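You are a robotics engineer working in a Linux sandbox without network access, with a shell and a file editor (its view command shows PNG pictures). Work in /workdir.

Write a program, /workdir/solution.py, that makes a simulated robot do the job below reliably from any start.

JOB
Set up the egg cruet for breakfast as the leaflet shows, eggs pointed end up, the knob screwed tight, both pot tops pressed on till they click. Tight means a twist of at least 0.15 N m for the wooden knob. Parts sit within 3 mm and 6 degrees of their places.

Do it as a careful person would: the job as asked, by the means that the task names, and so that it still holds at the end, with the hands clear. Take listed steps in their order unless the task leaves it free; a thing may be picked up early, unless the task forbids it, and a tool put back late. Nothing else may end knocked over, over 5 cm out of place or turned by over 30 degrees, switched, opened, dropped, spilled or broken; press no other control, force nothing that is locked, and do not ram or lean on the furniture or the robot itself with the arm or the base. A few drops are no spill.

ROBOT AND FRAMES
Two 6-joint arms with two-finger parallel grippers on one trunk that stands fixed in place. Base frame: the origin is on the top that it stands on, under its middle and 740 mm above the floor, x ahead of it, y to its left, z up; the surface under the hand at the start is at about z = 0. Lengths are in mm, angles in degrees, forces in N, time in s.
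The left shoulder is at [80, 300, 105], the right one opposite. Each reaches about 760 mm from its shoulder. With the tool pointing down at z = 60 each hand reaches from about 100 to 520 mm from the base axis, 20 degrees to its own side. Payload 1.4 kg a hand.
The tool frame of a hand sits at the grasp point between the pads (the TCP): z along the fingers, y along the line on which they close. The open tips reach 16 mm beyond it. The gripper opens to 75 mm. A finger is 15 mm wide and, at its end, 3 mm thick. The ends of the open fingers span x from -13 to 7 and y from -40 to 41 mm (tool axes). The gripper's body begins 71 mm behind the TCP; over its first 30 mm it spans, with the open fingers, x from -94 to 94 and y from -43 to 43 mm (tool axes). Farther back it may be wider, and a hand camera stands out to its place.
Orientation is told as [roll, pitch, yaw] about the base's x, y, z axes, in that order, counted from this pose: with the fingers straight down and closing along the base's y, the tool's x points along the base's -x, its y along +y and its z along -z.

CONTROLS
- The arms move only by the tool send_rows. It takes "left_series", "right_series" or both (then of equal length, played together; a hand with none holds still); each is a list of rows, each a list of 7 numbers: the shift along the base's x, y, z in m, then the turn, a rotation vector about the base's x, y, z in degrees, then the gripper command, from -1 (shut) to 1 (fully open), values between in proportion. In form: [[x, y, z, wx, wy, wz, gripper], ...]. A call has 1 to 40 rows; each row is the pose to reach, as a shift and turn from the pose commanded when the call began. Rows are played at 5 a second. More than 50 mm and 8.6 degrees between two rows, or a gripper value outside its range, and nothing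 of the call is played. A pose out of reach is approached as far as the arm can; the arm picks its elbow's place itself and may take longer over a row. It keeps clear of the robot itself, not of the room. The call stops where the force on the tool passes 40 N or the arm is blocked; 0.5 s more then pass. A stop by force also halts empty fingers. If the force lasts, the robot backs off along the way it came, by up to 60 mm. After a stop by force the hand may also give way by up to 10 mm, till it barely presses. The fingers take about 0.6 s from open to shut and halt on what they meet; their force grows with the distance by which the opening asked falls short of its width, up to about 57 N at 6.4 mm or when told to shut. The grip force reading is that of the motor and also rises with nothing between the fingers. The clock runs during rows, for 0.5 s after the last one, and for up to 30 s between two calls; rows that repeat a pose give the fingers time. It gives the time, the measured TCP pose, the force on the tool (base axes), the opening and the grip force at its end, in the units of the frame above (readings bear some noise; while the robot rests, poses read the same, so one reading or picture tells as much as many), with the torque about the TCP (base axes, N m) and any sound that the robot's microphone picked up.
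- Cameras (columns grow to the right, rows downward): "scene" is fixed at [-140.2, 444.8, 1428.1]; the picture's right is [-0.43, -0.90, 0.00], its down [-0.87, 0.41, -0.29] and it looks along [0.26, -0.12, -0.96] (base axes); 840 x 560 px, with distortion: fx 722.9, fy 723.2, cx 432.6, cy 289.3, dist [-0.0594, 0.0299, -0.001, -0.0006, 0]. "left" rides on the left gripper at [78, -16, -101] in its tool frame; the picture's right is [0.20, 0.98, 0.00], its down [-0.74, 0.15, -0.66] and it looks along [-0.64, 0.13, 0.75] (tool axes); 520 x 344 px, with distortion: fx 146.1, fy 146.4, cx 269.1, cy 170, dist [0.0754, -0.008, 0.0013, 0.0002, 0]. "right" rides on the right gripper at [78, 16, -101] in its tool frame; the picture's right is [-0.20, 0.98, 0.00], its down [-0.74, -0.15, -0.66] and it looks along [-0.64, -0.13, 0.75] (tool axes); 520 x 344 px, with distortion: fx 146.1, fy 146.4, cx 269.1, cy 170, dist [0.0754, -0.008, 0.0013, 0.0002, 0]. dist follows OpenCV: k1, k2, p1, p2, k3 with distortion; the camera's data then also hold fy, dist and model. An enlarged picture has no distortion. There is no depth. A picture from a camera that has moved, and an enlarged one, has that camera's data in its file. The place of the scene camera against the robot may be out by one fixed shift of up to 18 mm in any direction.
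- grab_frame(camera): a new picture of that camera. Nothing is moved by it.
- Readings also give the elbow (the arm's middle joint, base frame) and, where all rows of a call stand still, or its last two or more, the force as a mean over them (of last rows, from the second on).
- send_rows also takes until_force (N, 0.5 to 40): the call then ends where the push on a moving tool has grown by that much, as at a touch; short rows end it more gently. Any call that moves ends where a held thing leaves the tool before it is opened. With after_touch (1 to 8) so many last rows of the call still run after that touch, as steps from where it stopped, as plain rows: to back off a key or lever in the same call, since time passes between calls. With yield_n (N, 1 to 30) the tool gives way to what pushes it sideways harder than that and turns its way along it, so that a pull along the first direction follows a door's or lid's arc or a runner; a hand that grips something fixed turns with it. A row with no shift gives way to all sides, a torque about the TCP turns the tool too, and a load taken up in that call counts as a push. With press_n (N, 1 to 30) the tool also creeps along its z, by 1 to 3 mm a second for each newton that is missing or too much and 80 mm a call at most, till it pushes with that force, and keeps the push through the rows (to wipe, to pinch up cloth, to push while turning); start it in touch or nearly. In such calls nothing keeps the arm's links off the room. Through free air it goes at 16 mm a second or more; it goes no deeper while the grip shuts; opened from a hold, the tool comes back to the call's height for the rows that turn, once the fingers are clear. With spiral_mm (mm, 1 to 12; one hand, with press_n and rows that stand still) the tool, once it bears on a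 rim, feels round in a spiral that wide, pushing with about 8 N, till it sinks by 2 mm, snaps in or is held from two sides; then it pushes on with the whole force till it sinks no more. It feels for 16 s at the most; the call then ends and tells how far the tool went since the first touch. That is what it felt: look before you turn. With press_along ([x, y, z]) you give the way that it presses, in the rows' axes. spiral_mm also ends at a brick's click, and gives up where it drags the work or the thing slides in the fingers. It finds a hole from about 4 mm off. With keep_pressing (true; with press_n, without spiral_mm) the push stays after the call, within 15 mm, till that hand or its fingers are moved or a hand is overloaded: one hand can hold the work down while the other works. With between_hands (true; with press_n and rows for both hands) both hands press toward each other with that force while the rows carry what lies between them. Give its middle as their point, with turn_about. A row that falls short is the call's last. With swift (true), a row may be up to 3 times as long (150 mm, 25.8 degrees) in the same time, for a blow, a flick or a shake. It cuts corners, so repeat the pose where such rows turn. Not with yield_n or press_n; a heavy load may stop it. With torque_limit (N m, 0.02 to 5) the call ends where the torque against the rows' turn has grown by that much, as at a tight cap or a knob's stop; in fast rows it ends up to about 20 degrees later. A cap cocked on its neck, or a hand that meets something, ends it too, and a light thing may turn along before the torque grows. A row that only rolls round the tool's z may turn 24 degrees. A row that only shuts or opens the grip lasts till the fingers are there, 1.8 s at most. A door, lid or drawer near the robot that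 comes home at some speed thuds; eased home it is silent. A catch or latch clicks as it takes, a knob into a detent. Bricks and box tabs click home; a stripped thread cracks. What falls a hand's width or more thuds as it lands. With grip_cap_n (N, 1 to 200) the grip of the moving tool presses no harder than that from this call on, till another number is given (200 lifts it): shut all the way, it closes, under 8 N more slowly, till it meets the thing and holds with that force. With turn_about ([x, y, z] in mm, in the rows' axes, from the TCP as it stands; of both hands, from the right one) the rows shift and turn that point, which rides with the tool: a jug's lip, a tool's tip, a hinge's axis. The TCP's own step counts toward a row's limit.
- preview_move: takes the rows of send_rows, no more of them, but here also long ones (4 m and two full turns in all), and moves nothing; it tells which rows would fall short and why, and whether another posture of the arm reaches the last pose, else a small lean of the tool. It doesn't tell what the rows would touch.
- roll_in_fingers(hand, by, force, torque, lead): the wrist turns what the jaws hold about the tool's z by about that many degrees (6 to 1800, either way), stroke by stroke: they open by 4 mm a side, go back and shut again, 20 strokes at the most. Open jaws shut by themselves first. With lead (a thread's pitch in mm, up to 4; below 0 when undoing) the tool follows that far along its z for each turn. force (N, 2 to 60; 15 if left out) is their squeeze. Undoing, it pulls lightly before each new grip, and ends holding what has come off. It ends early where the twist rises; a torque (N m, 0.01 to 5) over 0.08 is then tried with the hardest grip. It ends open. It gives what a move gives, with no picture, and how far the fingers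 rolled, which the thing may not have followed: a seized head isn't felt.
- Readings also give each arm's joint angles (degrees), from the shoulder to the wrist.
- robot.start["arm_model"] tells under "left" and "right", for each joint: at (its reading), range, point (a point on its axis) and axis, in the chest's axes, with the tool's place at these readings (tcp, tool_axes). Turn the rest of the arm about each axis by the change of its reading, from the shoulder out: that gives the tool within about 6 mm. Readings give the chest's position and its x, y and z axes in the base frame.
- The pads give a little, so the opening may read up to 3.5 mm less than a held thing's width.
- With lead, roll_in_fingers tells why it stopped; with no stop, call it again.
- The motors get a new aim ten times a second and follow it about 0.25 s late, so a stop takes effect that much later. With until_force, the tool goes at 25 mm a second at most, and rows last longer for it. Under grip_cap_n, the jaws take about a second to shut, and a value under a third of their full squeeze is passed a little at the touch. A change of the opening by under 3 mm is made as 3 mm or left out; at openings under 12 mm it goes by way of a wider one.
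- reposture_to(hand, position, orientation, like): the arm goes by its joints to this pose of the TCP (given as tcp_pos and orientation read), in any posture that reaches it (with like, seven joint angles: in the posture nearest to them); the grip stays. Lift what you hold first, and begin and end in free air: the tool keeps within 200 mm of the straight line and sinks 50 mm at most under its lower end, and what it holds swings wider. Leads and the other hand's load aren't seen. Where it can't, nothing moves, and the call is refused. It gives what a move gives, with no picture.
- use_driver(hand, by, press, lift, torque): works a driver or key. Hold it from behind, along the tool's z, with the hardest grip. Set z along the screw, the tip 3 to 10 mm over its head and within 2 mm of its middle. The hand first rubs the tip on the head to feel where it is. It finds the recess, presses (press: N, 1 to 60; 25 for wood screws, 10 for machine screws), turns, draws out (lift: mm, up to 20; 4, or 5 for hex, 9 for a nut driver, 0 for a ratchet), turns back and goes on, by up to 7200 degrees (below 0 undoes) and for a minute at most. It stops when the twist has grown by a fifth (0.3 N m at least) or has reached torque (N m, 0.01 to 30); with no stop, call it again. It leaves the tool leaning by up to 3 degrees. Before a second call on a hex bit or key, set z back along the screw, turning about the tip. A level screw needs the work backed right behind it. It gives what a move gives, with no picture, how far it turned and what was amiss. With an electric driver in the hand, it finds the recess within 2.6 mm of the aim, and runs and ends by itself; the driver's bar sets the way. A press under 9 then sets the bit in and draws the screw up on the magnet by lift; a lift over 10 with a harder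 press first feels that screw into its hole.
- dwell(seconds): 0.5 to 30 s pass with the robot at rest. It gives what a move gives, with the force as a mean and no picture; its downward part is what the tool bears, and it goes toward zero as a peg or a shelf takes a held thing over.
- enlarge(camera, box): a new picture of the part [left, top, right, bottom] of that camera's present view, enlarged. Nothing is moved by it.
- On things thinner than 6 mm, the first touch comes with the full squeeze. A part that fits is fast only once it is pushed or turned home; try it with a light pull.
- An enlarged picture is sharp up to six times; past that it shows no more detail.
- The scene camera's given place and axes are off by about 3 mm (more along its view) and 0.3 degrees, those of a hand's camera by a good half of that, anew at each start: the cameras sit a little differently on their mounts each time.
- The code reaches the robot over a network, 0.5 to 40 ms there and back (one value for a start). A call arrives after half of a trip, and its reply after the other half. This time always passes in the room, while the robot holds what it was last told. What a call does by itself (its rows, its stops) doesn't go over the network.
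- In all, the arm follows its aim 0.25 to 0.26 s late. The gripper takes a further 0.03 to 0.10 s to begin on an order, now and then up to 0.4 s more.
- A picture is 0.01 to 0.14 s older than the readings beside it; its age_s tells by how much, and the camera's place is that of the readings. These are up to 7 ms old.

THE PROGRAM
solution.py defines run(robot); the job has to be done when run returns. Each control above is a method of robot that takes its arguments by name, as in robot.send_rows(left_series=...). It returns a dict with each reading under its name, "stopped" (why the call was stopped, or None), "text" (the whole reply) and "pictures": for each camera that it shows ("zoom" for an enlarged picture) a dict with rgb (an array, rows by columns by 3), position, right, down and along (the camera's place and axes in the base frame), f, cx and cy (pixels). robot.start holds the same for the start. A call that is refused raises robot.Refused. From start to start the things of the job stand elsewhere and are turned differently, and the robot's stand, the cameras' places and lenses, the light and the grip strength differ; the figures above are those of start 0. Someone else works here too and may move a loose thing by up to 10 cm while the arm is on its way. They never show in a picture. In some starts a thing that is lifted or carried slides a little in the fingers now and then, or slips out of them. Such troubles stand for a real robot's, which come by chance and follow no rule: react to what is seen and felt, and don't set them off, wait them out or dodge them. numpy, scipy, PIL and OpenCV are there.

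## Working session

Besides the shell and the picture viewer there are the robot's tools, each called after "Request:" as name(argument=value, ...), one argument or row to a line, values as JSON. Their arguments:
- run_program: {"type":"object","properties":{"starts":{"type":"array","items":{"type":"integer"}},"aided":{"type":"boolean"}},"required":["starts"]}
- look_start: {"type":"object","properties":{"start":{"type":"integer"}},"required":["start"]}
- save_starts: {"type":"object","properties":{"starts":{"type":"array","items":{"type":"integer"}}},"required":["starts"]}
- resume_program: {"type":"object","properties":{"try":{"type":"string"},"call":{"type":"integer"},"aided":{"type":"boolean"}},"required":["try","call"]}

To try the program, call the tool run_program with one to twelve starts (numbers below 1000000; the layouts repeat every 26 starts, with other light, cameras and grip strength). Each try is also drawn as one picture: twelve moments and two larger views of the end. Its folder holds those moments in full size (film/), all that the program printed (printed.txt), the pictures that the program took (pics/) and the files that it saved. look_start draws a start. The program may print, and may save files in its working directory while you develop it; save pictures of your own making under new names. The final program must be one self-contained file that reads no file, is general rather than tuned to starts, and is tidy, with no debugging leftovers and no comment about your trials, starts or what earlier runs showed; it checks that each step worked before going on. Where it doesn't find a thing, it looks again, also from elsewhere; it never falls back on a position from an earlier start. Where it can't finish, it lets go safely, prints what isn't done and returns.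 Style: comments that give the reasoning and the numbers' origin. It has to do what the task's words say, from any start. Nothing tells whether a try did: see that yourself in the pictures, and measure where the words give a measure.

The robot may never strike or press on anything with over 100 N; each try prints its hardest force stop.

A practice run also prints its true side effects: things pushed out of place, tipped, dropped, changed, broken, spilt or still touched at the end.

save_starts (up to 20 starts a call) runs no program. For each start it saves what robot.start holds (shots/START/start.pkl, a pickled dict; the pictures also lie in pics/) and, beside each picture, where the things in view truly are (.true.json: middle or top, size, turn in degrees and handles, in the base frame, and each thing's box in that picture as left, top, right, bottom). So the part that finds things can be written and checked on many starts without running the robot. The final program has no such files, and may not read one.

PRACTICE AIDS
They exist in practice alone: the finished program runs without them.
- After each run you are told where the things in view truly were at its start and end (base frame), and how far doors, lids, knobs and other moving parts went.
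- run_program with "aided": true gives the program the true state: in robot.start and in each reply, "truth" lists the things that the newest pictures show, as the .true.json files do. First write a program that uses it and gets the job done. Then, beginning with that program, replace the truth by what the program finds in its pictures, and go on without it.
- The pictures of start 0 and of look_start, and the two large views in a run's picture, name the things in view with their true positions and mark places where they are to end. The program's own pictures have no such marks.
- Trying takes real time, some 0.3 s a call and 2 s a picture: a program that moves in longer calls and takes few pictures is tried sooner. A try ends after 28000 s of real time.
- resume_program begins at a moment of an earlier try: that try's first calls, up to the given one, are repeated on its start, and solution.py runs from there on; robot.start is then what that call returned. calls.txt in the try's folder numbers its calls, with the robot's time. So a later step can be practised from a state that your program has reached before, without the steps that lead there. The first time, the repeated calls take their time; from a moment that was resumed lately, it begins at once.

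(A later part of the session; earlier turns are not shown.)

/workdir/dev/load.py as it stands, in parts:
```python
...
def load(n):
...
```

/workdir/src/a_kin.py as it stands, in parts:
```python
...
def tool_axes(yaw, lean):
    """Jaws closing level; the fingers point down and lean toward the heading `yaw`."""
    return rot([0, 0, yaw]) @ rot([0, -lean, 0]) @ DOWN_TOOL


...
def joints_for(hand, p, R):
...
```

```bash
cd /workdir; cat dev/geo.py; cat dev/G.json
```

```text
exec(open('src/a_kin.py').read());exec(open('src/b_vision.py').read())
from load import *
import json
PIXEL_ORIGIN=0.0
G=dict(
 b0=8,u_r6=24.2,u_6=40,bx=125,by=80,br=40,bz=6,bh=8.5,bw=3,rx=102,ro=20.5,ri=17,rh=16,px=50,py=48,pr=3.5,ph=18,pc=1.3,sq=4.2,sh=111,tr=3,
 lx=147,ly=128,qx=147,qy=125,tc=14,th=12,tw=3,tin=1,
 c_f=3,c_1=8,c_r=9,c_2=36,c_3=41,c_4=47,c_b=12,c_5=76,c_6=79,c_t=11,c_i=6.3,c_R=15,
 u_f=17,u_1=3,u_2=8,u_s=8,u_3=18,u_r4=17,u_4=24,u_r5=23,u_5=33,u_R=24.5,u_i=21.5,u_H=45,
 e_a=24,e_k=0.0,e_k2=0.0,e_R=21,e_H=55,n_b=17,n_R=22,n_h=13,n_i=19.5,
 p_R=16,p_h=45,p_c=1,p_n=12,p_H=54,p_c2=1,
 t_R=16,t_h=12,t_r1=14.5,t_1=15.5,t_r2=9,t_2=18.5,t_H=20,
 k_r=9,k_1=14,k_R=13,k_2=16,k_3=27,k_r4=11.5,k_4=29.5,k_r5=4,k_H=36,
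 g_L=42.5,g_w=9.2,g_h=7,g_q=10,g_H=17,g_i=4.5,g_s=35,g_a=5.2,g_b=3,
 w_x=12,w_y=100,w_h=78,s_c=98,s_a=16,s_b=11,s_x=-2,s_t=1.2,s_cw=7,s_ct=1.7,s_ch=82,
 f_w=220,f_h=310,f_l=28,f_t=3,f_z=0)
if os.path.exists('dev/G.json'): G.update(json.load(open('dev/G.json')))
def shapes(G,only=None):
    g=type('g',(),G);S={}
    def ring(x): return Solid([(g.ri,g.bz),(g.ro,g.bz),(g.ro,g.rh),(g.ri,g.rh)],at=(x,0,0))
    S['base']=lambda:[Solid([(0,g.b0),(g.br,g.b0),(g.br,g.bh-1),(g.br-g.bw/2,g.bh),(g.br-g.bw,g.bh-1),(g.br-g.bw,g.bz),(0,g.bz)],(g.bx-g.br,g.by-g.br),crease=80),ring(g.rx),ring(-g.rx),
        box(g.sq,g.sq,g.bz,g.sh),Solid([(0,g.sh),(g.tr,g.sh),(g.tr,124),(g.tr-1,125),(0,125)],crease=80)]+[Solid([(0,g.bz),(g.pr,g.bz),(g.pr,g.ph-g.pc),(g.pr-g.pc,g.ph),(0,g.ph)],at=(a*g.px,b*g.py,0)) for a in(1,-1) for b in (1,-1)]
    def tray(x,y): return [Solid([(0,0),(g.tc-g.tin,0),(g.tc,g.th-1.2),(g.tc-g.tw/2,g.th),(g.tc-g.tw,g.th-1.2),(g.tc-g.tw-1,5.5),(g.tc-g.tw-3,4),(0,4)],(x-g.tc,y-g.tc),crease=89)]
    S['ltray']=lambda:tray(g.lx,g.ly);S['rtray']=lambda:tray(g.qx,g.qy)
    S['column']=lambda:[Solid([(g.c_i,0),(g.c_R,0),(g.c_R,g.c_f),(g.c_r,g.c_1),(g.c_r,g.c_2),(g.c_b,g.c_3),(g.c_r,g.c_4),(g.c_r,g.c_5),(g.c_t,g.c_6),(g.c_t,82),(g.c_i,82)],crease=20)]
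    S['cup']=lambda:[Solid([(0,0),(g.u_f,0),(g.u_f,g.u_1),(g.u_s,g.u_2),(g.u_s,g.u_3),(g.u_r4,g.u_4),(g.u_r5,g.u_5),(g.u_r6,g.u_6),(g.u_R,g.u_H),(g.u_i,g.u_H),(19,34),(11,27),(0,27)],crease=70)]
    def egg():
        t=np.radians(np.linspace(-90,90,37));s=np.sin(t)
        r=g.e_R*np.cos(t)*(1-np.where(s>0,g.e_k,g.e_k2)*s*s);r[[0,-1]]=0
        return [Solid(np.c_[r,g.e_a+np.where(s>0,g.e_H-g.e_a,g.e_a)*s])]
    S['egg']=egg
    S['nest']=lambda:[Solid([(g.n_b-2.5,0),(g.n_b,0),(g.n_R,g.n_h),(g.n_i,g.n_h)])]
    S['pot']=lambda:[Solid([(0,0),(g.p_R-g.p_c,0),(g.p_R,g.p_c),(g.p_R,g.p_h-g.p_c),(g.p_R-g.p_c,g.p_h),(g.p_n,g.p_h),(g.p_n,g.p_H-g.p_c2),(g.p_n-g.p_c2,g.p_H),(0,g.p_H)],crease=60)]
    S['top']=lambda:[Solid([(0,0),(g.t_R,0),(g.t_R,g.t_h),(g.t_r1,g.t_1),(g.t_r2,g.t_2),(0,g.t_H)],crease=70)]
    S['knob']=lambda:[Solid([(0,0),(g.k_r,0),(g.k_r,g.k_1),(g.k_R,g.k_2),(g.k_R,g.k_3),(g.k_r4,g.k_4),(g.k_r5,g.k_H),(0,g.k_H)],crease=85)]
    def slot(k): return Solid([(g.g_b,g.g_h-.05),(g.g_b+.01,g.g_h-.05),(g.g_b,g.g_h)],(0,g.g_a-g.g_b),True,at=rot([0,0,90*k])@[g.g_s,0,0],axes=rot([0,0,90*k]),crease=179)
    S['gallery']=lambda:[box(g.g_L,g.g_w,0,g.g_h),box(g.g_w,g.g_L,0,g.g_h),Solid([(g.g_i,0),(g.g_q,0),(g.g_q,g.g_H),(g.g_i,g.g_H)],mitred=True)]+[slot(k) for k in range(4)]
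    S['block']=lambda:[box(g.w_x,g.w_y,4,g.w_h)]
    S['spoon']=lambda:[Solid([(0,0),(g.s_b,0),(g.s_b,g.s_t),(8,3.8),(4,5.5),(0,6)],at=(g.s_x,0,g.s_c),axes=np.array([[0,0,1],[1,0,0],[0,g.s_a/g.s_b,0]]),crease=70),box(g.s_ct,g.s_cw,g.w_h,g.s_ch)]
    S['leaflet']=lambda:[box(g.f_t/2,g.f_w,0,g.f_h,axes=rot([0,g.f_l,0]),at=(0,0,g.f_z))]
    return {k:f() for k,f in S.items() if only is None or k in only}
SHAPES=shapes(G)
def cam_of(p,doubt): return Thing('camera',p['position'],Rotation.from_matrix(np.c_[p['right'],p['down'],p['along']]).as_matrix(),doubt,solids=[None])
def overlay(pic,things,screens=(),scale=1,sp=3):
    im=cv2.resize(pic.rgb[:,:,::-1],None,fx=scale,fy=scale,interpolation=cv2.INTER_CUBIC);e=Edges(pic,things,screens,sp)
    for u in e.pixels:
        x,y=np.round((u+.5)*scale-.5).astype(int);im[y,x]=(0,0,255)
        if scale>1: im[y:y+2,x:x+2]=(0,0,255)
    return im
def world_of(L,P):
    T={}
    for n,name,kw,r,tag in L:
        for t in r.get('truth') or []: T[(t['name'],tuple(t['centre']))]=t
    W=[];D=(1,1,0,0,0,0);DY=(1,1,0,0,0,1)
    K={'cruet base':'base','column':'column','teal egg cup':'cup','boiled egg':'egg','salt pot':'pot','pepper pot':'pot','spoon gallery':'gallery'}
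    for (n,c),t in T.items():
        p=np.array([c[0],c[1],t['foot_top_z'][0]]);R=rot([0,0,t['yaw']]);R9=rot([0,0,t['yaw']+90])
        if n in K: W.append(Thing(K[n],p,R,DY if K[n] in('base','gallery') else D))
        if n=='boiled egg': W.append(Thing('nest',p,R,D))
        if n=='column': W.append(Thing('ltray',p*[1,1,0]+R9@[-90,85,0],R9,(5,5,0,0,0,1)))
        if n=='salt pot':
            o=p*[1,1,0];W.append(Thing('rtray',o+R9@[-10,25,0],R9,(5,5,0,0,0,1)));W.append(Thing('block',o+R9@[90,25,0],R9,DY))
            for k in range(4): W.append(Thing('spoon',o+R9@[90,100-50*k,0],R9,(.1,.1,0,0,0,0)));W[-1].parent=W[-2-k]
            W.append(Thing('leaflet',[526,round((o[1]-2)/50)*50+305,0],np.eye(3),(15,15,0,0,0,2)))
    return W
FINGER=[(16,-5,3,0,3),(-8,-19,9,0,8),(-38,-52,11,1.5,18),(-62,-95,12,3,27),(-70,-95,12,3,27)]
def gripper(width,F=None):
    F=F or FINGER;S=[]
    for s in (1,-1):
        for pair in zip(F,F[1:]):
            S.append(Hull([(x,s*(width/2+y),z) for z,x0,x1,y0,y1 in pair for x in (x0,x1) for y in (y0,y1)]))
    S.append(Hull(grid((-95,14),(-44,44),(-62,-100))));S.append(Hull(grid((-75,-13),(-31,31),(-100,-200))))
    return S
def tool_of(r,h): return np.array(r[h+'_tcp_pos'],float),Rotation.from_euler('xyz',r[h+'_orientation'],degrees=True).as_matrix()@DOWN_TOOL
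def grip_of(p,c,margin=2.0):
    c0=cam_of(p,[0]*6);tp,tR=tool_of(p['read'],p['cam'])
    return Thing('grip',c.world(c0.local(tp)),c.R@c0.R.T@tR,solids=gripper(p['read'][p['cam']+'_width']),margin=margin)
def capture(p,W):
    c=cam_of(p,(8,8,8,2,2,2));pic=Picture(p,c);tp,tR=tool_of(p['read'],p['cam']);pv=tp-60*tR[:,2]
    p0,R0=c.p,c.R;best=None
    sv=[t.doubt for t in W]
    for t in W: t.doubt=np.zeros(6)
    for w in swivel_search(pic,W,[grip_of(p,c)],pv,7):
        c.p,c.R=pv+rot(w)@(p0-pv),rot(w)@R0
        s=fit([pic],W,[grip_of(p,c)],blur=(5,3));s=fit([pic],W,[grip_of(p,c)],blur=(2,1,.6))
        if best is None or s>best[0]: best=(s,c.p,c.R)
    for t,d in zip(W,sv): t.doubt=d
    c.score,c.p,c.R=best
    return c
def BA(groups,keys,blur,sig=1.5,sp=4):
    """groups: list of (picture, things, screens)"""
    global SHAPES
    for width in blur:
        SHAPES=shapes(G);dS={}
        for k in keys:
            G2=dict(G);G2[k]+=1e-4;S2=shapes(G2)
            for n in SHAPES:
                if all(len(a.start)==len(b.start) for a,b in zip(SHAPES[n],S2[n])) and any(np.any(a.start!=b.start) for a,b in zip(SHAPES[n],S2[n])): dS.setdefault(n,[]).append((keys.index(k),S2[n]))
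        bodies=list(dict.fromkeys([b for pic,W,_ in groups for b in W+[pic.camera]]));ix={b:len(keys)+6*i for i,b in enumerate(bodies)}
        N=len(keys)+6*len(bodies);data=[]
        for pic,W,scr in groups:
            for t in W: t.solids=SHAPES[t.kind]
            scr=scr() if callable(scr) else scr
            e=Edges(pic,W,scr,sp)
            if not len(e.owner): continue
            e.measure(np.ceil(2.5*width+1));X=e.world()
            pull=np.stack([((pic.project(X+.1*d)-e.pixels)*e.across).sum(1)*10 for d in np.eye(3)],1)
            J=np.zeros((len(X),N));o=0
            for k,t in enumerate(W):
                l,_=pic.outline(t,sp);ch,i,f=pic.picked;seen=e.seen[o:o+len(l)];o+=len(l);m=e.owner==k
                if not m.any(): continue
                for ki,S2 in dS.get(t.kind,[]):
                    l2=np.concatenate([s.start[c] for s,c in zip(S2,ch)])[i]+np.concatenate([s.step[c] for s,c in zip(S2,ch)])[i]*f[:,None]
                    J[m,ki]=(((l2-l)[seen]@t.R.T)*pull[m]).sum(1)*1e4
                for b in (t,t.parent):
                    if b: J[m,ix[b]:ix[b]+6]=np.c_[pull[m],np.radians(np.cross(X[m]-b.p,pull[m]))]
            c=pic.camera;J[:,ix[c]:ix[c]+6]=-np.c_[pull,np.radians(np.cross(X-c.p,pull))]
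            cols=np.flatnonzero(J.any(0));data.append((J[:,cols],cols,e.place,e.clear,width**2+(.12*np.linalg.norm(pull,axis=1))**2))
        sg=np.r_[[sig]*len(keys),np.concatenate([b.doubt for b in bodies])]+1e-6;x=np.zeros(N)
        for it in range(8):
            H=np.diag(1/sg**2);g=-x/sg**2;sc=[]
            for b in bodies:
                if hasattr(b,'anchor'):
                    for a in (0,1): j=ix[b]+a;H[j,j]+=100;g[j]+=100*(b.anchor[a]-b.p[a]-x[j])
            for J,cols,place,clear,var in data:
                miss=place-(J@x[cols])[:,None];mt=clear*np.exp(-.5*miss**2/var[:,None]);w=mt.sum(1)/(mt.sum(1)+.25)/var
                miss=(mt**2*miss).sum(1)/np.maximum((mt**2).sum(1),1e-12)
                H[np.ix_(cols,cols)]+=J.T@(J*w[:,None]);g[cols]+=J.T@(w*miss);sc.append(mt.max(1).mean())
            x+=np.linalg.solve(H,g)
        for i,k in enumerate(keys): G[k]+=float(x[i])
        for b in bodies:
            m=x[ix[b]:ix[b]+6];o=b.p.copy()
            for r in [b]+[t for t in bodies if t.parent is b]: r.p,r.R=o+m[:3]+rot(m[3:])@(r.p-o),rot(m[3:])@r.R
        print(width,round(np.mean(sc),3),flush=True)
    SHAPES=shapes(G)
    for pic,W,scr in groups:
        for t in W: t.solids=SHAPES[t.kind]
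{"b0": 7.7614696306426145, "u_r6": 23.902374283403777, "u_6": 40.87797327375304, "bx": 124.35932727129494, "by": 79.4967728839223, "br": 45.6227829566603, "bz": 14.171442947206645, "bh": 15.154770834083587, "bw": 3, "rx": 97.91059723023078, "ro": 19.70187846562774, "ri": 16.49451692849787, "rh": 23.31185397747546, "px": 47.975818769189715, "py": 47.92641796054483, "pr": 3.473633327539869, "ph": 26.983313390310983, "pc": 1.2212325755869564, "sq": 3.743641103644026, "sh": 111.46095422928965, "tr": 2.804962158130411, "lx": 150.07252283895116, "ly": 130.24259438602405, "qx": 150.24256674141398, "qy": 130.08589108059212, "tc": 12.425368182107942, "th": 10.357977287237292, "tw": 3, "tin": 1.8016338224159534, "c_f": 2.946580032588984, "c_1": 8.339809237621322, "c_r": 8.799034618398904, "c_2": 37.71922888840028, "c_3": 40.529382986535786, "c_4": 48.017114949196355, "c_b": 12.087648293524571, "c_5": 75.8853523141893, "c_6": 81.92785012396831, "c_t": 11.039105067035804, "c_i": 5.789827396408672, "c_R": 15, "u_f": 16.823623897347392, "u_1": 3.1110768578108083, "u_2": 8.937301822558652, "u_s": 7.64943812862397, "u_3": 19.424108647981463, "u_r4": 16.019466209670775, "u_4": 26.69992283411114, "u_r5": 22.189343906425435, "u_5": 33.011142952737764, "u_R": 24.222322364172975, "u_i": 21.287602832792395, "u_H": 45, "e_a": 23.825118539236627, "e_k": 0.07960778436808334, "e_k2": 0.04883035405931561, "e_R": 21, "e_H": 55, "n_b": 16.157508216311133, "n_R": 22.457442289690572, "n_h": 11.734416684325257, "n_i": 19.394243276667147, "p_R": 16, "p_h": 46.00355215660351, "p_c": 1.06572935469015, "p_n": 12.021629955343434, "p_H": 54, "p_c2": 1.179937732602867, "t_R": 15.960241671045571, "t_h": 12.745952700539782, "t_r1": 14.51969631163028, "t_1": 15.864654212896443, "t_r2": 9.05025246093918, "t_2": 19.374902527317673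, "t_H": 20.0, "k_r": 8.882699946095146, "k_1": 13.67675213648669, "k_R": 12.854698838104188, "k_2": 16.15576517243041, "k_3": 26.83227716439516, "k_r4": 12.489652802083489, "k_4": 27.8883602968841, "k_r5": 3.4637173130330727, "k_H": 35.23344992162508, "g_L": 42.5, "g_w": 8.991986376913161, "g_h": 6.000178925730556, "g_q": 10.558674791808722, "g_H": 17, "g_i": 4.108197752628262, "g_s": 35.98747200488331, "g_a": 4.99590605494256, "g_b": 2.6758406250911024, "w_x": 10.920736903084636, "w_y": 94.78963143619131, "w_h": 79.62833445080705, "s_c": 97.62317989635122, "s_a": 15.603658960004545, "s_b": 10.488764682390551, "s_x": -2.0511994268931937, "s_t": 1.2, "s_cw": 7.30484623407095, "s_ct": 1.863338467327186, "s_ch": 79.68131860507513, "f_w": 210.4489746175435, "f_h": 301.65582406000834, "f_l": 29.816965413471788, "f_t": 3, "f_z": 1.0763830086889326}
```

```bash
cd /workdir; cat dev/basic.py dev/rec.py dev/load.py dev/view.py dev/mont.py dev/ba_load.py dev/e3.py; cat shots/0/*true.json | head -c 2500; ls shots/0 shots/0/pics runs/007_start16 runs/007_start16/pics
```

```text
class Arm0:
    def __init__(s,robot,hand):
        s.r=robot;s.h=hand;s.g=1.0;s.last=robot.start
    def pose(s):
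        return np.array(s.last[s.h+'_tcp_pos'],float),Rotation.from_euler('xyz',s.last[s.h+'_orientation'],degrees=True).as_matrix()@DOWN_TOOL
    def rows(s,rows,**kw):
        s.last=s.r.send_rows(**{s.h+'_series':[list(map(float,r)) for r in rows]},**kw)
        if s.last['stopped']: print('STOP',s.last['stopped'])
        return s.last
    def shift(s,d,w=(0,0,0),step=35,hold=1,**kw):
        d=np.array(d,float);w=np.array(w,float)
        n=int(max(1,np.ceil(np.linalg.norm(d)/step),np.ceil(np.linalg.norm(w)/7)))
        return s.rows([[*(d*min(1,k/n)/1000),*(w*min(1,k/n)),s.g] for k in range(1,n+1+hold)],**kw)
    def go(s,p,R,it=1):
        for i in range(it):
            p0,R0=s.pose()
            s.shift(np.array(p)-p0,rotvec(R@R0.T))
        p0,R0=s.pose()
        return np.round(p0-p,1),np.round(rotvec(R0@R.T),1)
    def pic(s):
        return s.r.grab_frame(camera=s.h)['pictures'][s.h]
def proj0(p,X):
    v=np.array([p['right'],p['down'],p['along']])@(np.array(X)-p['position'])
    u,_=cv2.projectPoints(v[None],np.zeros(3),np.zeros(3),np.array([[p['f'],0,p['cx']],[0,p.get('fy',p['f']),p['cy']],[0,0,1]]),np.array(p.get('dist',np.zeros(5)),float))
    return u.ravel()
def zoom0(robot,cam,u,w):
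    W,H=(840,560) if cam=='scene' else (520,344)
    h=w*H/W
    x=np.clip(u[0]-w/2,0,W-w);y=np.clip(u[1]-h/2,0,H-h)
    return robot.enlarge(camera=cam,box=[int(x),int(y),int(x+w),int(y+h)])
def jgo(A,p,R):
    p0,R0=A.pose();q0=joints_for(A.h,p0,R0);q1=joints_for(A.h,np.array(p,float),R)
    n=int(np.ceil(np.abs(q1-q0).sum()/7))+1
    for a in range(0,n,38):
        _,_,pa,Ra=links(A.h,q0+(q1-q0)*a/n);rows=[]
        for k in range(a+1,min(n,a+38)+1):
            _,_,pk,Rk=links(A.h,q0+(q1-q0)*k/n)
            rows.append([*((pk-pa)/1000),*rotvec(Rk@Ra.T),A.g])
        A.rows(rows)
def park(A):
    s=SIDE[A.h];p0,R0=A.pose();sw=joints_for(A.h,p0,R0)[0]
    for a in (sw,135*s):
        jgo(A,np.array([60,300*s,220])+rot([0,0,a])@[260,0,0],tool_axes(a,25))

import pickle as _pk
class Rec:
    """development only: records calls and replies"""
    def __init__(self, robot):
        self._r=robot; self.start=robot.start; self.Refused=robot.Refused; self._f=open('log.pkl','wb'); self._n=0; self.tag=''
        self._put('start',{},robot.start)
    def _put(self,name,kw,r):
        d={k:v for k,v in r.items() if k!='pictures'}
        d['pictures']={c:{k:v for k,v in p.items() if k!='rgb'} for c,p in (r.get('pictures') or {}).items()}
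        _pk.dump((self._n,name,kw,d,self.tag),self._f); self._f.flush(); self._n+=1
    def __getattr__(self,name):
        def call(**kw):
            r=getattr(self._r,name)(**kw); self._put(name,kw,r); return r
        return call
import pickle,glob,cv2,numpy as np,sys,re,os
sys.path.insert(0,'/workdir/dev')
from mont import mont
np.set_printoptions(precision=2,suppress=True,linewidth=200)
def rundir(n):
    a=str(n).split('_'); return sorted(glob.glob(f'/workdir/runs/{int(a[0]):03d}_'+('start'+a[1] if len(a)>1 else '*')))[0]
class LP(dict):
    def __missing__(s,k):
        if k=='rgb': return cv2.imread(s['file'])[:,:,::-1].copy()
        raise KeyError(k)
def load(n):
    d=rundir(n);f=open(d+'/log.pkl','rb');L=[]
    while True:
        try: L.append(pickle.load(f))
        except Exception: break
    fs=sorted([x for x in glob.glob(d+'/pics/*.png') if not os.path.basename(x).startswith('000_')],key=lambda x:int(os.path.basename(x).split('_')[0]))
    pics={};last=L[0][3];i=0
    for n_,name,kw,r,tag in L:
        if 'left_tcp_pos' in r: last=r
        for c,p in list(r['pictures'].items()):
            p=LP(p);r['pictures'][c]=p
            if name=='start': p['file']=f'{d}/pics/000_{c}.png';k=c
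            else:
                if i>=len(fs): continue
                p['file']=fs[i];k=int(os.path.basename(fs[i]).split('_')[0]);i+=1
            p['cam']=kw.get('camera',c);p['read']=last;p['tag']=tag;p['call']=n_;p['reply']=r;pics[k]=p
    return L,pics
import sys,glob; sys.path.insert(0,'dev')
from mont import *
# view.py run cols scale n n n
from load import rundir
d=rundir(sys.argv[1]);cols=int(sys.argv[2]);sc=float(sys.argv[3])
fs=[glob.glob(f'{d}/pics/{int(n):03d}_*.png')[0] for n in sys.argv[4:]]
cv2.imwrite('dev/v/a.png',mont([cv2.imread(f) for f in fs],cols,sc,sys.argv[4:]))
import cv2,numpy as np,sys
def mont(ims,cols,scale=1.0,labels=None):
    ims=[cv2.resize(i,None,fx=scale,fy=scale,interpolation=cv2.INTER_AREA if scale<1 else cv2.INTER_CUBIC) for i in ims]
    h=max(i.shape[0] for i in ims);w=max(i.shape[1] for i in ims)
    rows=(len(ims)+cols-1)//cols
    out=np.zeros((rows*h,cols*w,3),np.uint8)
    for k,i in enumerate(ims):
        i=i.copy()
        if i.ndim==2: i=cv2.cvtColor(i,cv2.COLOR_GRAY2BGR)
        if labels is not None: cv2.putText(i,str(labels[k]),(3,14),0,0.5,(0,0,255),1)
        out[k//cols*h:k//cols*h+i.shape[0],k%cols*w:k%cols*w+i.shape[1]]=i
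    return out
exec(open('dev/geo.py').read())
WW,CC,cams=pickle.load(open('dev/ba.pkl','rb'));groups=[];GI={}
for run,W in WW.items():
    L,P=load(run)
    for t,t0 in zip(W,world_of(L,P)):
        if t.kind in('base','cup','egg','pot','gallery','column'): t.anchor=t0.p
    for t in W: t.solids=SHAPES[t.kind]
    for k in P:
        if isinstance(k,str) or P[k]['tag']!='': continue
        if P[k]['cam']=='scene': groups.append((Picture(P[k],CC[run]),W,[]))
        else:
            if k in cams: c=cams[k]
            groups.append((Picture(P[k],c),W,(lambda p=P[k],c=c:[grip_of(p,c)])))
        GI[run,k]=groups[-1]
L,P=load(7)
def save():
    json.dump(G,open('dev/G.json','w'));pickle.dump((WW,CC,cams),open('dev/ba.pkl','wb'))
def show(ks,cols=3):
    cv2.imwrite('dev/v/a.png',mont([overlay(GI['7',k][0],WW['7'],GI['7',k][2](),sp=2)[::-1,::-1] for k in ks],cols,1,ks))

def run(robot):
    robot=Rec(robot)
    L=Arm0(robot,'left');R=Arm0(robot,'right')
    park(L);park(R)
    sc=robot.grab_frame(camera='scene')['pictures']['scene'];off=np.array([8,-12,0])
    for X,w in [([332,21,30],200),([335,310,20],300),([335,-280,20],300),([570,20,110],400),([250,-290,10],140),([345,-280,30],140),([440,-270,60],140),([385,250,40],140)]:
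        zoom0(robot,'scene',proj0(sc,X+off),w)
    def look(A,p,y,l,targets):
        A.go(p,tool_axes(y,l));pic=A.pic()
        for X,w in targets: zoom0(robot,A.h,proj0(pic,X),w)
    jgo(R,[300,-300,200],tool_axes(0,25))
    kn,go,si=[240,-225,22],[245,-298,14],[245,-364,14];ga,sa,pe=[335,-205,13],[350,-298,31],[350,-364,31]
    look(R,[225,-260,70],0,25,[(kn,110),(go,110),(si,130)])
    look(R,[225,-330,55],0,35,[(go,110),(si,110),(sa,100),(pe,100)])
    look(R,[190,-225,50],0,38,[(kn,110),(ga,110)])
    R.go([200,-240,120],tool_axes(0,35))
    look(R,[315,-330,95],0,38,[(sa,150),(pe,150),([440,-300,70],170)])
    look(R,[320,-200,85],15,20,[(ga,150),(ga,110)])
    look(R,[335,-205,80],60,5,[(ga,150)])
    R.go([335,-205,150],tool_axes(20,25))
    look(R,[405,-248,125],0,38,[([440,-248,92],100)])
    R.go([405,-248,160],tool_axes(0,25))
    look(R,[440,-230,150],75,25,[([440,-198,92],100)])
    look(R,[340,-90,90],60,25,[([337,-79,10],130),([286,-30,10],100),([332,21,60],170)])
    look(R,[320,-20,135],60,42,[([332,21,112],100),([332,21,40],230)])
    R.go([260,-100,200],tool_axes(45,30));R.go([260,-260,200],tool_axes(0,30))
    jgo(L,[300,300,200],tool_axes(0,25))
    co,cu,eg=[433,232,45],[244,221,27],[334,311,32]
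    look(L,[200,221,75],-15,35,[(cu,140)])
    L.go([200,221,120],tool_axes(0,35))
    look(L,[300,300,100],0,40,[(eg,140),([338,226,27],150)])
    look(L,[395,240,100],-10,42,[(co,170),([433,232,70],100),([433,232,20],100)])
    L.go([350,200,140],tool_axes(-40,25))
    look(L,[320,125,85],-50,15,[([327,121,10],130),([281,66,10],100)])
    look(L,[265,85,60],-45,35,[([281,66,10],100),([332,21,50],250)])
    L.go([250,120,170],tool_axes(-45,25))
    robot.tag='grip'
    L.go([200,130,170],tool_axes(-90,30))
    for y,l,g in [(0,20,1),(85,30,1),(85,30,-1),(45,20,-1),(0,20,-1)]:
        R.g=g;R.go([200,-70,130],tool_axes(y,l));R.shift([0,0,0],hold=3);pic=L.pic();R.pic()
        zoom0(robot,'left',proj0(pic,[200,-70,160]),150)
        zoom0(robot,'right',[260,165],110)
        zoom0(robot,'scene',proj0(sc,[190,-90,180]),200)
runs/007_start16:
calls.txt
film
film.png
log.pkl
pics
printed.txt
solution.py

runs/007_start16/pics:
000_left.json
000_left.png
000_right.json
000_right.png
000_scene.json
000_scene.png
007_scene.json
007_scene.png
008_zoom.json
008_zoom.png
009_zoom.json
009_zoom.png
010_zoom.json
010_zoom.png
011_zoom.json
011_zoom.png
012_zoom.json
012_zoom.png
013_zoom.json
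013_zoom.png
014_zoom.json
014_zoom.png
015_zoom.json
015_zoom.png
019_right.json
019_right.png
020_zoom.json
020_zoom.png
021_zoom.json
021_zoom.png
022_zoom.json
022_zoom.png
024_right.json
024_right.png
025_zoom.json
025_zoom.png
026_zoom.json
026_zoom.png
027_zoom.json
027_zoom.png
028_zoom.json
028_zoom.png
030_right.json
030_right.png
031_zoom.json
031_zoom.png
032_zoom.json
032_zoom.png
036_right.json
036_right.png
037_zoom.json
037_zoom.png
038_zoom.json
038_zoom.png
039_zoom.json
039_zoom.png
041_right.json
041_right.png
042_zoom.json
042_zoom.png
043_zoom.json
043_zoom.png
045_right.json
045_right.png
046_zoom.json
046_zoom.png
050_right.json
050_right.png
051_zoom.json
051_zoom.png
055_right.json
055_right.png
056_zoom.json
056_zoom.png
058_right.json
058_right.png
059_zoom.json
059_zoom.png
060_zoom.json
060_zoom.png
061_zoom.json
061_zoom.png
063_right.json
063_right.png
064_zoom.json
064_zoom.png
065_zoom.json
065_zoom.png
072_left.json
072_left.png
073_zoom.json
073_zoom.png
076_left.json
076_left.png
077_zoom.json
077_zoom.png
078_zoom.json
078_zoom.png
081_left.json
081_left.png
082_zoom.json
082_zoom.png
083_zoom.json
083_zoom.png
084_zoom.json
084_zoom.png
087_left.json
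087_left.png
088_zoom.json
088_zoom.png
089_zoom.json
089_zoom.png
091_left.json
091_left.png
092_zoom.json
092_zoom.png
093_zoom.json
093_zoom.png
100_left.json
100_left.png
101_right.json
101_right.png
102_zoom.json
102_zoom.png
103_zoom.json
103_zoom.png
104_zoom.json
104_zoom.png
107_left.json
107_left.png
108_right.json
108_right.png
110_zoom.json
110_zoom.png
111_zoom.json
111_zoom.png
112_zoom.json
112_zoom.png
115_left.json
115_left.png
116_right.json
116_right.png
117_zoom.json
117_zoom.png
118_zoom.json
118_zoom.png
119_zoom.json
119_zoom.png
123_left.json
123_left.png
124_right.json
124_right.png
125_zoom.json
125_zoom.png
126_zoom.json
126_zoom.png
127_zoom.json
127_zoom.png
130_left.json
130_left.png
131_right.json
131_right.png
132_zoom.json
132_zoom.png
133_zoom.json
133_zoom.png
134_zoom.json
134_zoom.png

shots/0:
pics
start.pkl

shots/0/pics:
000_left.json
000_left.png
000_left.true.json
000_right.json
000_right.png
000_right.true.json
000_scene.json
000_scene.png
000_scene.true.jsoncat: 'shots/0/*true.json': No such file or directory
```

View /workdir/start0/pics/000_scene.png

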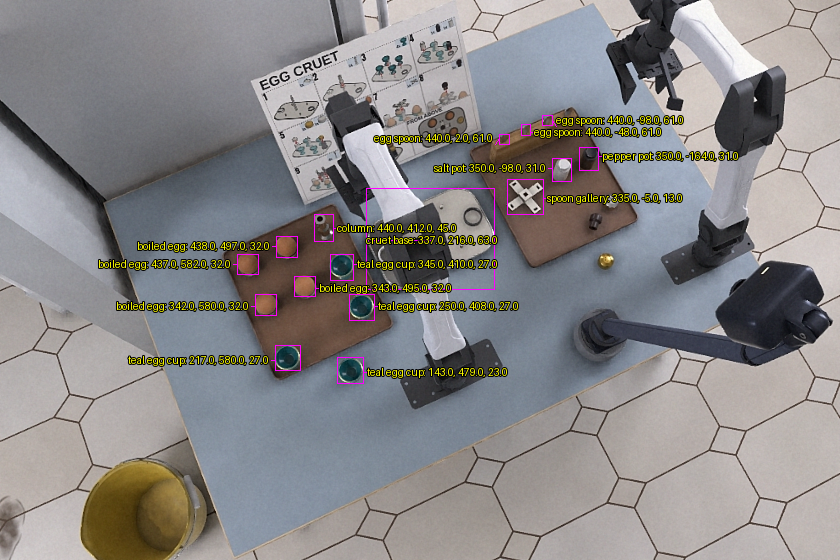

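```bash
cd /workdir; rm -f dev/v/a.png; python3 dev/view.py 7 4 0.8 19 24 30 36 41 50 51 58 59 63 64 72 73 76 81 91; python3 - <<'E'
import json
t=json.load(open('/workdir/shots/0/pics/000_scene.true.json'))
print(json.dumps(t)[:1200])
E
ls runs/004_start15/pics
```

```text
{"time_s": 0.0, "things": [{"name": "cruet base", "centre": [337.0, 216.0, 63.0], "size": [250.0, 160.0, 125.0], "yaw": -90.0, "tilt": 0, "foot_top_z": [0.0, 125.0], "box": [366, 188, 494, 289]}, {"name": "column", "centre": [440.0, 412.0, 45.0], "size": [30.0, 30.0, 82.0], "yaw": -89.0, "tilt": 0, "foot_top_z": [4.0, 86.0], "box": [314, 214, 333, 241]}, {"name": "teal egg cup", "centre": [217.0, 580.0, 27.0], "size": [50.0, 50.0, 45.0], "yaw": 98.0, "tilt": 0, "foot_top_z": [4.0, 49.0], "box": [275, 345, 300, 370]}, {"name": "boiled egg", "centre": [342.0, 580.0, 32.0], "size": [42.0, 42.0, 55.0], "yaw": -89.0, "tilt": 0, "foot_top_z": [4.0, 59.0], "box": [255, 294, 276, 315]}, {"name": "teal egg cup", "centre": [143.0, 479.0, 23.0], "size": [50.0, 50.0, 45.0], "yaw": 40.0, "tilt": 0, "foot_top_z": [0.0, 45.0], "box": [337, 357, 363, 383]}, {"name": "boiled egg", "centre": [343.0, 495.0, 32.0], "size": [42.0, 42.0, 55.0], "yaw": -89.0, "tilt": 0, "foot_top_z": [4.0, 59.0], "box": [294, 276, 315, 296]}, {"name": "teal egg cup", "centre": [250.0, 408.0, 27.0], "size": [50.0, 50.0, 45.0], "yaw": -89.0, "tilt": 0, "foot_top_z": [4.0, 49.0], "box": [349, 294, 374, 320]}, {"name": "boil
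000_left.json
000_left.png
000_right.json
000_right.png
000_scene.json
000_scene.png
001_zoom.json
001_zoom.png
002_zoom.json
002_zoom.png
003_zoom.json
003_zoom.png
004_zoom.json
004_zoom.png
005_zoom.json
005_zoom.png
006_zoom.json
006_zoom.png
007_zoom.json
007_zoom.png
008_zoom.json
008_zoom.png
009_zoom.json
009_zoom.png
010_zoom.json
010_zoom.png
```

View /workdir/dev/v/a.png

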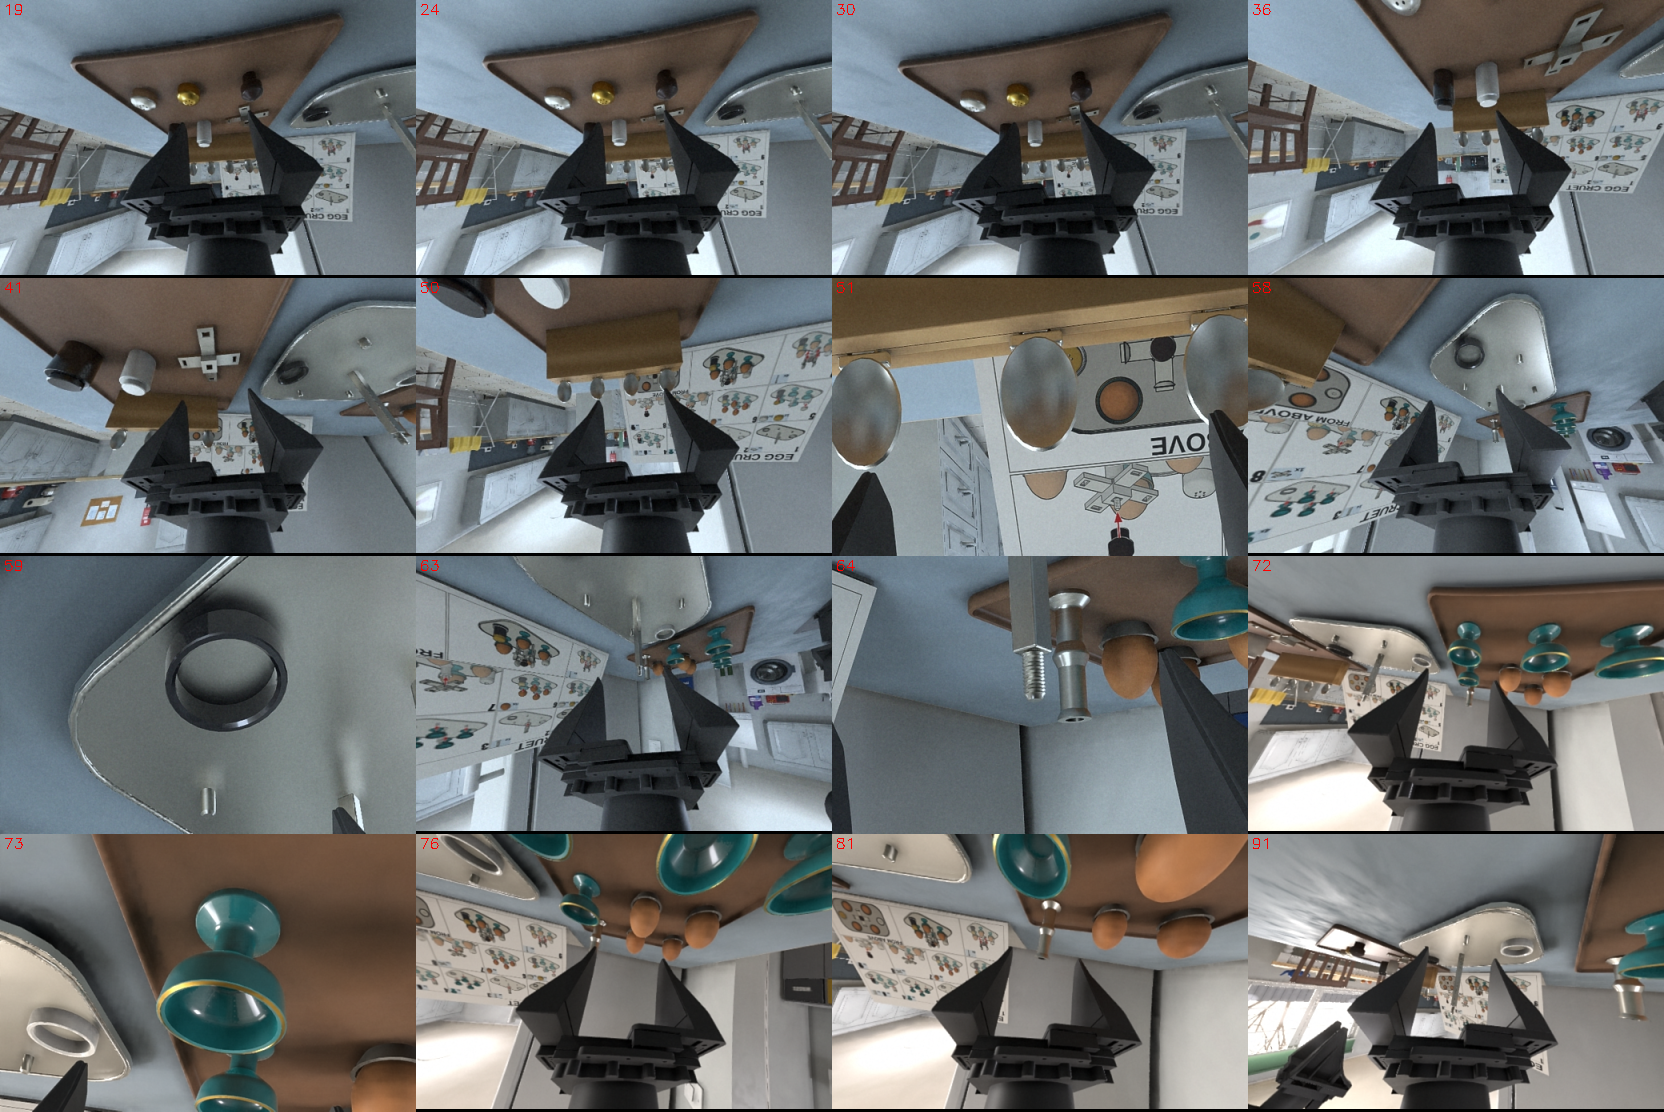

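```bash
cd /workdir; python3 - <<'E'
import sys;sys.path.insert(0,'dev')
exec(open('dev/geo.py').read())
L,P=load(7)
for n,name,kw,r,tag in L:
    if n in (23,29): print(n,r['text'][:900]);print()
print(joints_for('right',np.array([225,-330,55.]),tool_axes(0,35)),joints_for('right',np.array([190,-225,50.]),tool_axes(0,38)))
print(L[0][3]['arm_model']['right'])
E
cat dev/e1.py | head -40; cat runs/005_start16/printed.txt | head -60
```

```text
23 4.83 times; it has an f, cx and cy of its own

29 4.79 times; it has an f, cx and cy of its own

[-15.85 -50.49 153.15  43.37   9.01  13.09] [ 50.28 -51.88 154.2   51.15 -28.26 -43.48]
{'at': [0.33, 25.72, 0.0, 73.72, 82.58, 89.83, 0.63], 'range': [[-148.0, 173.0], [-88.0, 118.0], [0.0, 0.0], [2.0, 175.0], [-88.0, 88.0], [2.0, 178.0], [-118.0, 118.0]], 'point': [[60.0, -300.0, -40.9], [80.0, -299.9, 0.0], [80.0, -299.9, 0.0], [194.6, -299.2, 237.9], [446.1, -297.7, 256.9], [482.9, -297.5, 181.6], [442.2, -297.7, 147.7]], 'axis': [[0.0, 0.0, 1.0], [-0.0058, 1.0, 0.0], [0.0, 0.0, 0.0], [-0.0058, 1.0, 0.0], [-0.0058, 1.0, 0.0], [-0.9994, -0.0058, 0.0352], [-0.0352, 0.0028, -0.9994]], 'slides': [False, False, False, False, False, False, False], 'tcp': [393.6, -297.1, 18.3], 'tool_axes': [[-0.9994, 0.0051, 0.0353], [0.0052, 1.0, 0.0026], [-0.0352, 0.0028, -0.9994]]}

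def run(robot):
    robot=Rec(robot)
    L=Arm0(robot,'left');R=Arm0(robot,'right')
    print(L.rows([[0,0,0,0,0,0,1]]*2)['text'], list(L.last.keys()), list(L.last['pictures'].keys()))
    print(L.go([330,280,190],tool_axes(0,15)))
    print(R.go([300,-300,190],tool_axes(0,15)))
    sc=robot.start['pictures']['scene']
    for X in ([332,21,0],[332,121,0],[332,-79,0],[332,21,100]):
        zoom0(robot,'scene',proj0(sc,X),140)
    robot.tag='poses'
    for p,y,l in [([330,150,190],-30,15),([330,21,190],-45,20),([330,21,190],-10,25),([330,21,190],-80,25),([330,21,170],-45,40),([400,0,190],-45,30),([250,50,150],-45,5),
                  ([280,80,80],-45,0),([280,80,80],-45,15),([280,80,80],0,15),([280,80,80],-90,15),([280,80,80],-45,15),([300,60,130],-45,25)]:
        print(p,y,l,L.go(p,tool_axes(y,l)),L.last['left_force'],L.last['left_wrist_torque'])
        pic=L.pic()
    r=zoom0(robot,'left',proj0(pic,[332,21,110]),130);print(r['text'],r['pictures']['zoom']['rgb'].shape)
    zoom0(robot,'left',[269,150],180)
    robot.tag='steps'
    for ax in range(3):
        for d in (1,1,1,1,1,1,-1,-1,-1,-1,-1,-1,-1,-1,-1,-1,2,2):
            v=np.eye(3)[ax]*d
            L.shift(v,hold=0)
            print(ax,d,L.last['left_tcp_pos'],L.last['left_orientation'],L.last['left_joint angles'],L.last['left_force'])
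    L.go([300,100,200],tool_axes(-30,25))
    L.go([440,0,150],tool_axes(-20,15))
    pic=L.pic()
    zoom0(robot,'left',proj0(pic,[550,30,40]),200)
    zoom0(robot,'left',proj0(pic,[550,-100,40]),200)
    robot.tag='right'
    R.go([400,-240,150],tool_axes(0,15))
    pic=R.pic()
    zoom0(robot,'right',proj0(pic,[440,-248,90]),130)
    zoom0(robot,'right',proj0(pic,[440,-198,90]),130)
    R.go([420,-230,140],tool_axes(-80,10))
    pic=R.pic()
    zoom0(robot,'right',proj0(pic,[440,-248,90]),130)
t: 0.9
left_tcp_pos: [395.8, 296.6, 117.7]
left_orientation: [-0.2, 1.1, 0.0]
left_force: [0.7, 0.0, -0.8]
left_mean force: [0.23, 0.25, 0.18]
left_wrist_torque: [-0.01, 0.01, -0.01]
left_width: 75.0
left_gripper_force: 0.1
left_joint angles: [0.4, 25.2, 0.0, 75.5, 80.3, 89.8, 0.4]
left_elbow: [192.1, 298.9, 344.1]
right_tcp_pos: [393.7, -296.8, 123.4]
right_orientation: [0.2, 2.0, -0.3]
right_force: [0.5, 0.4, -0.3]
right_mean force: [-0.17, 0.08, -0.16]
right_wrist_torque: [-0.01, 0.0, 0.02]
right_width: 75.0
right_gripper_force: 0.0
right_joint angles: [0.4, 25.7, 0.0, 73.7, 82.6, 89.8, 0.6]
right_elbow: [194.9, -299.0, 342.9]
left joints allow a turn about the tool's z of: [120.0, -120.0]
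chest position: [0.0, -0.0, 104.9]
chest axes: [[1.0, 0.0, 0.0], [0.0, 1.0, 0.0], [0.0, 0.0, 1.0]] ['stopped', 'text', 't', 'left_tcp_pos', 'left_orientation', 'left_force', 'left_mean force', 'left_wrist_torque', 'left_width', 'left_gripper_force', 'left_joint angles', 'left_elbow', 'right_tcp_pos', 'right_orientation', 'right_force', 'right_mean force', 'right_wrist_torque', 'right_width', 'right_gripper_force', 'right_joint angles', 'right_elbow', "left joints allow a turn about the tool's z of", 'chest position', 'chest axes', 'pictures'] []
(array([ 1.7, -0.6, -0.4]), array([-0. , -0.2, -0.2]))
(array([ 3.3,  1.5, -0.4]), array([ 0.3, -0.3, -0.1]))
[330, 150, 190] -30 15 (array([-1.6,  2.9, -0.7]), array([-0.1,  0.2,  0.7])) [-2.2, 1.9, -1.9] [0.03, -0.04, 0.05]
[330, 21, 190] -45 20 (array([-0.3, -0.3,  1.5]), array([ 0.4,  0.1, -0.1])) [-2.4, 1.7, -1.6] [0.0, 0.05, 0.0]
[330, 21, 190] -10 25 (array([ 0.8, -2.1, -1. ]), array([ 0.1, -0.2, -0.6])) [0.6, 1.0, -1.4] [-0.06, 0.01, -0.04]
[330, 21, 190] -80 25 (array([-1.5,  0.7,  1.1]), array([ 0.1, -0.1,  0.5])) [-1.6, 2.1, -1.9] [0.01, -0.03, 0.0]
[330, 21, 170] -45 40 (array([ 2.2, -0.4, -0.5]), array([-0.1, -0.1, -0.3])) [3.2, -1.4, 0.8] [0.01, 0.05, -0.04]
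[400, 0, 190] -45 30 (array([-2.5, -0.3,  0.8]), array([-0.2,  0.1,  0.3])) [-3.8, 2.6, -3.6] [-0.01, 0.0, 0.05]
[250, 50, 150] -45 5 (array([ 1.9,  0.3, -0.1]), array([-0.1, -0.1, -0.5])) [1.2, 0.1, 0.6] [-0.04, -0.01, -0.01]
[280, 80, 80] -45 0 (array([-0.8, -0.3,  1.4]), array([-0.1, -0.1,  0.3])) [0.7, -1.0, 0.9] [0.05, 0.01, 0.03]
[280, 80, 80] -45 15 (array([-0.5, -0.6, -2.6]), array([0.6, 0.7, 0.1])) [0.3, -1.7, 0.4] [0.0, 0.06, -0.01]
[280, 80, 80] 0 15 (array([0.4, 1. , 0.4]), array([-0.1, -0.6, -0.6])) [-0.7, 0.8, -0.6] [-0.04, -0.05, -0.01]
[280, 80, 80] -90 15 (array([0.1, 0.5, 0.1]), array([ 0.3, -0.6,  0.7])) [-1.1, 1.6, -0.3] [-0.03, -0.05, 0.02]
[280, 80, 80] -45 15 (array([-0.5, -1.3, -0.5]), array([-0.3,  0.5, -1. ])) [0.6, -0.3, -0.1] [-0.02, 0.01, -0.07]
[300, 60, 130] -45 25 (array([-0.2,  0.3, -3.8]), array([0.3, 0.2, 0.7])) [-0.6, 0.5, -1.8] [-0.06, -0.01, -0.04]
4.06 times; it has an f, cx and cy of its own (347, 520, 3)
0 1 [300.9, 60.5, 127.0] [0.1, -24.8, -44.2] [45.0, 1.5, 0.0, 103.5, 50.3, 90.4, 0.6] [-0.7, 0.2, -1.3]
0 1 [301.7, 60.1, 127.9] [0.1, -24.9, -44.2] [44.9, 1.5, 0.0, 103.3, 50.3, 90.4, 0.6] [-0.3, 1.1, -0.9]
0 1 [302.5, 59.9, 128.6] [0.1, -25.1, -44.1] [44.8, 1.5, 0.0, 103.1, 50.3, 90.4, 0.6] [-0.6, 1.1, -1.2]
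0 1 [303.2, 60.2, 129.8] [0.1, -25.2, -44.1] [44.7, 1.5, 0.0, 102.9, 50.4, 90.4, 0.5] [-1.2, 0.8, -1.2]
0 1 [304.3, 59.6, 130.4] [0.2, -25.3, -44.1] [44.6, 1.7, 0.0, 102.6, 50.4, 90.4, 0.5] [-3.9, 4.1, -3.7]
0 1 [305.6, 60.6, 130.3] [0.2, -25.3, -44.1] [44.4, 1.7, 0.0, 102.6, 50.4, 90.3, 0.3] [-1.5, 0.3, -0.4]
0 -1 [305.3, 60.4, 130.3] [0.2, -25.3, -44.1] [44.5, 1.7, 0.0, 102.6, 50.4, 90.4, 0.3] [-0.6, 0.2, 0.9]
0 -1 [305.0, 60.1, 130.2] [0.2, -25.3, -44.2] [44.5, 1.7, 0.0, 102.6, 50.4, 90.4, 0.3] [0.1, -1.2, 1.1]
0 -1 [304.3, 59.7, 130.2] [0.2, -25.3, -44.3] [44.7, 1.7, 0.0, 102.7, 50.4, 90.4, 0.3] [3.0, -1.6, 0.6]
0 -1 [303.9, 59.9, 129.7] [0.2, -25.2, -44.3] [44.7, 1.7, 0.0, 102.8, 50.4, 90.4, 0.4] [1.4, -1.1, 0.5]
0 -1 [303.6, 60.3, 129.6] [0.2, -25.2, -44.3] [44.7, 1.6, 0.0, 102.9, 50.4, 90.4, 0.4] [1.3, -1.2, 0.7]
0 -1 [302.3, 60.3, 130.1] [0.2, -25.3, -44.3] [44.8, 1.3, 0.0, 103.1, 50.4, 90.4, 0.5] [2.1, -0.9, 0.5]
0 -1 [300.7, 60.2, 129.9] [0.1, -25.2, -44.3] [45.0, 1.0, 0.0, 103.4, 50.4, 90.5, 0.6] [2.2, -0.8, 0.4]
0 -1 [299.9, 60.3, 129.5] [0.1, -25.2, -44.3] [45.1, 1.0, 0.0, 103.5, 50.4, 90.5, 0.7] [2.6, -1.0, 1.2]
0 -1 [299.0, 61.1, 130.3] [0.1, -25.3, -44.1] [45.1, 0.6, 0.0, 103.8, 50.3, 90.5, 0.9] [1.5, -1.4, 0.9]
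0 -1 [296.9, 61.0, 129.5] [0.1, -25.1, -44.3] [45.4, 0.5, 0.0, 104.1, 50.3, 90.5, 1.0] [1.2, -1.2, 0.8]
0 2 [297.7, 61.6, 129.5] [0.1, -25.1, -44.2] [45.2, 0.5, 0.0, 104.1, 50.3, 90.5, 0.9] [-0.2, 0.7, -0.5]
0 2 [298.2, 61.7, 129.6] [0.1, -25.2, -44.2] [45.1, 0.5, 0.0, 104.0, 50.3, 90.5, 0.8] [-0.7, 1.2, -0.7]
1 1 [298.2, 61.7, 129.6] [0.1, -25.2, -44.2] [45.1, 0.5, 0.0, 104.0, 50.3, 90.5, 0.8] [-2.2, 0.5, -1.2]
1 1 [299.2, 62.5, 129.5] [0.2, -25.2, -44.2] [44.9, 0.5, 0.0, 104.0, 50.3, 90.5, 0.7] [-0.5, 0.9, -0.1]
1 1 [299.9, 63.4, 130.0] [0.2, -25.2, -44.2] [44.8, 0.5, 0.0, 104.0, 50.3, 90.4, 0.5] [-1.2, 0.3, -0.6]
1 1 [300.0, 63.5, 130.0] [0.2, -25.2, -44.2] [44.8, 0.5, 0.0, 104.0, 50.3, 90.4, 0.5] [0.6, -0.6, 0.3]
```

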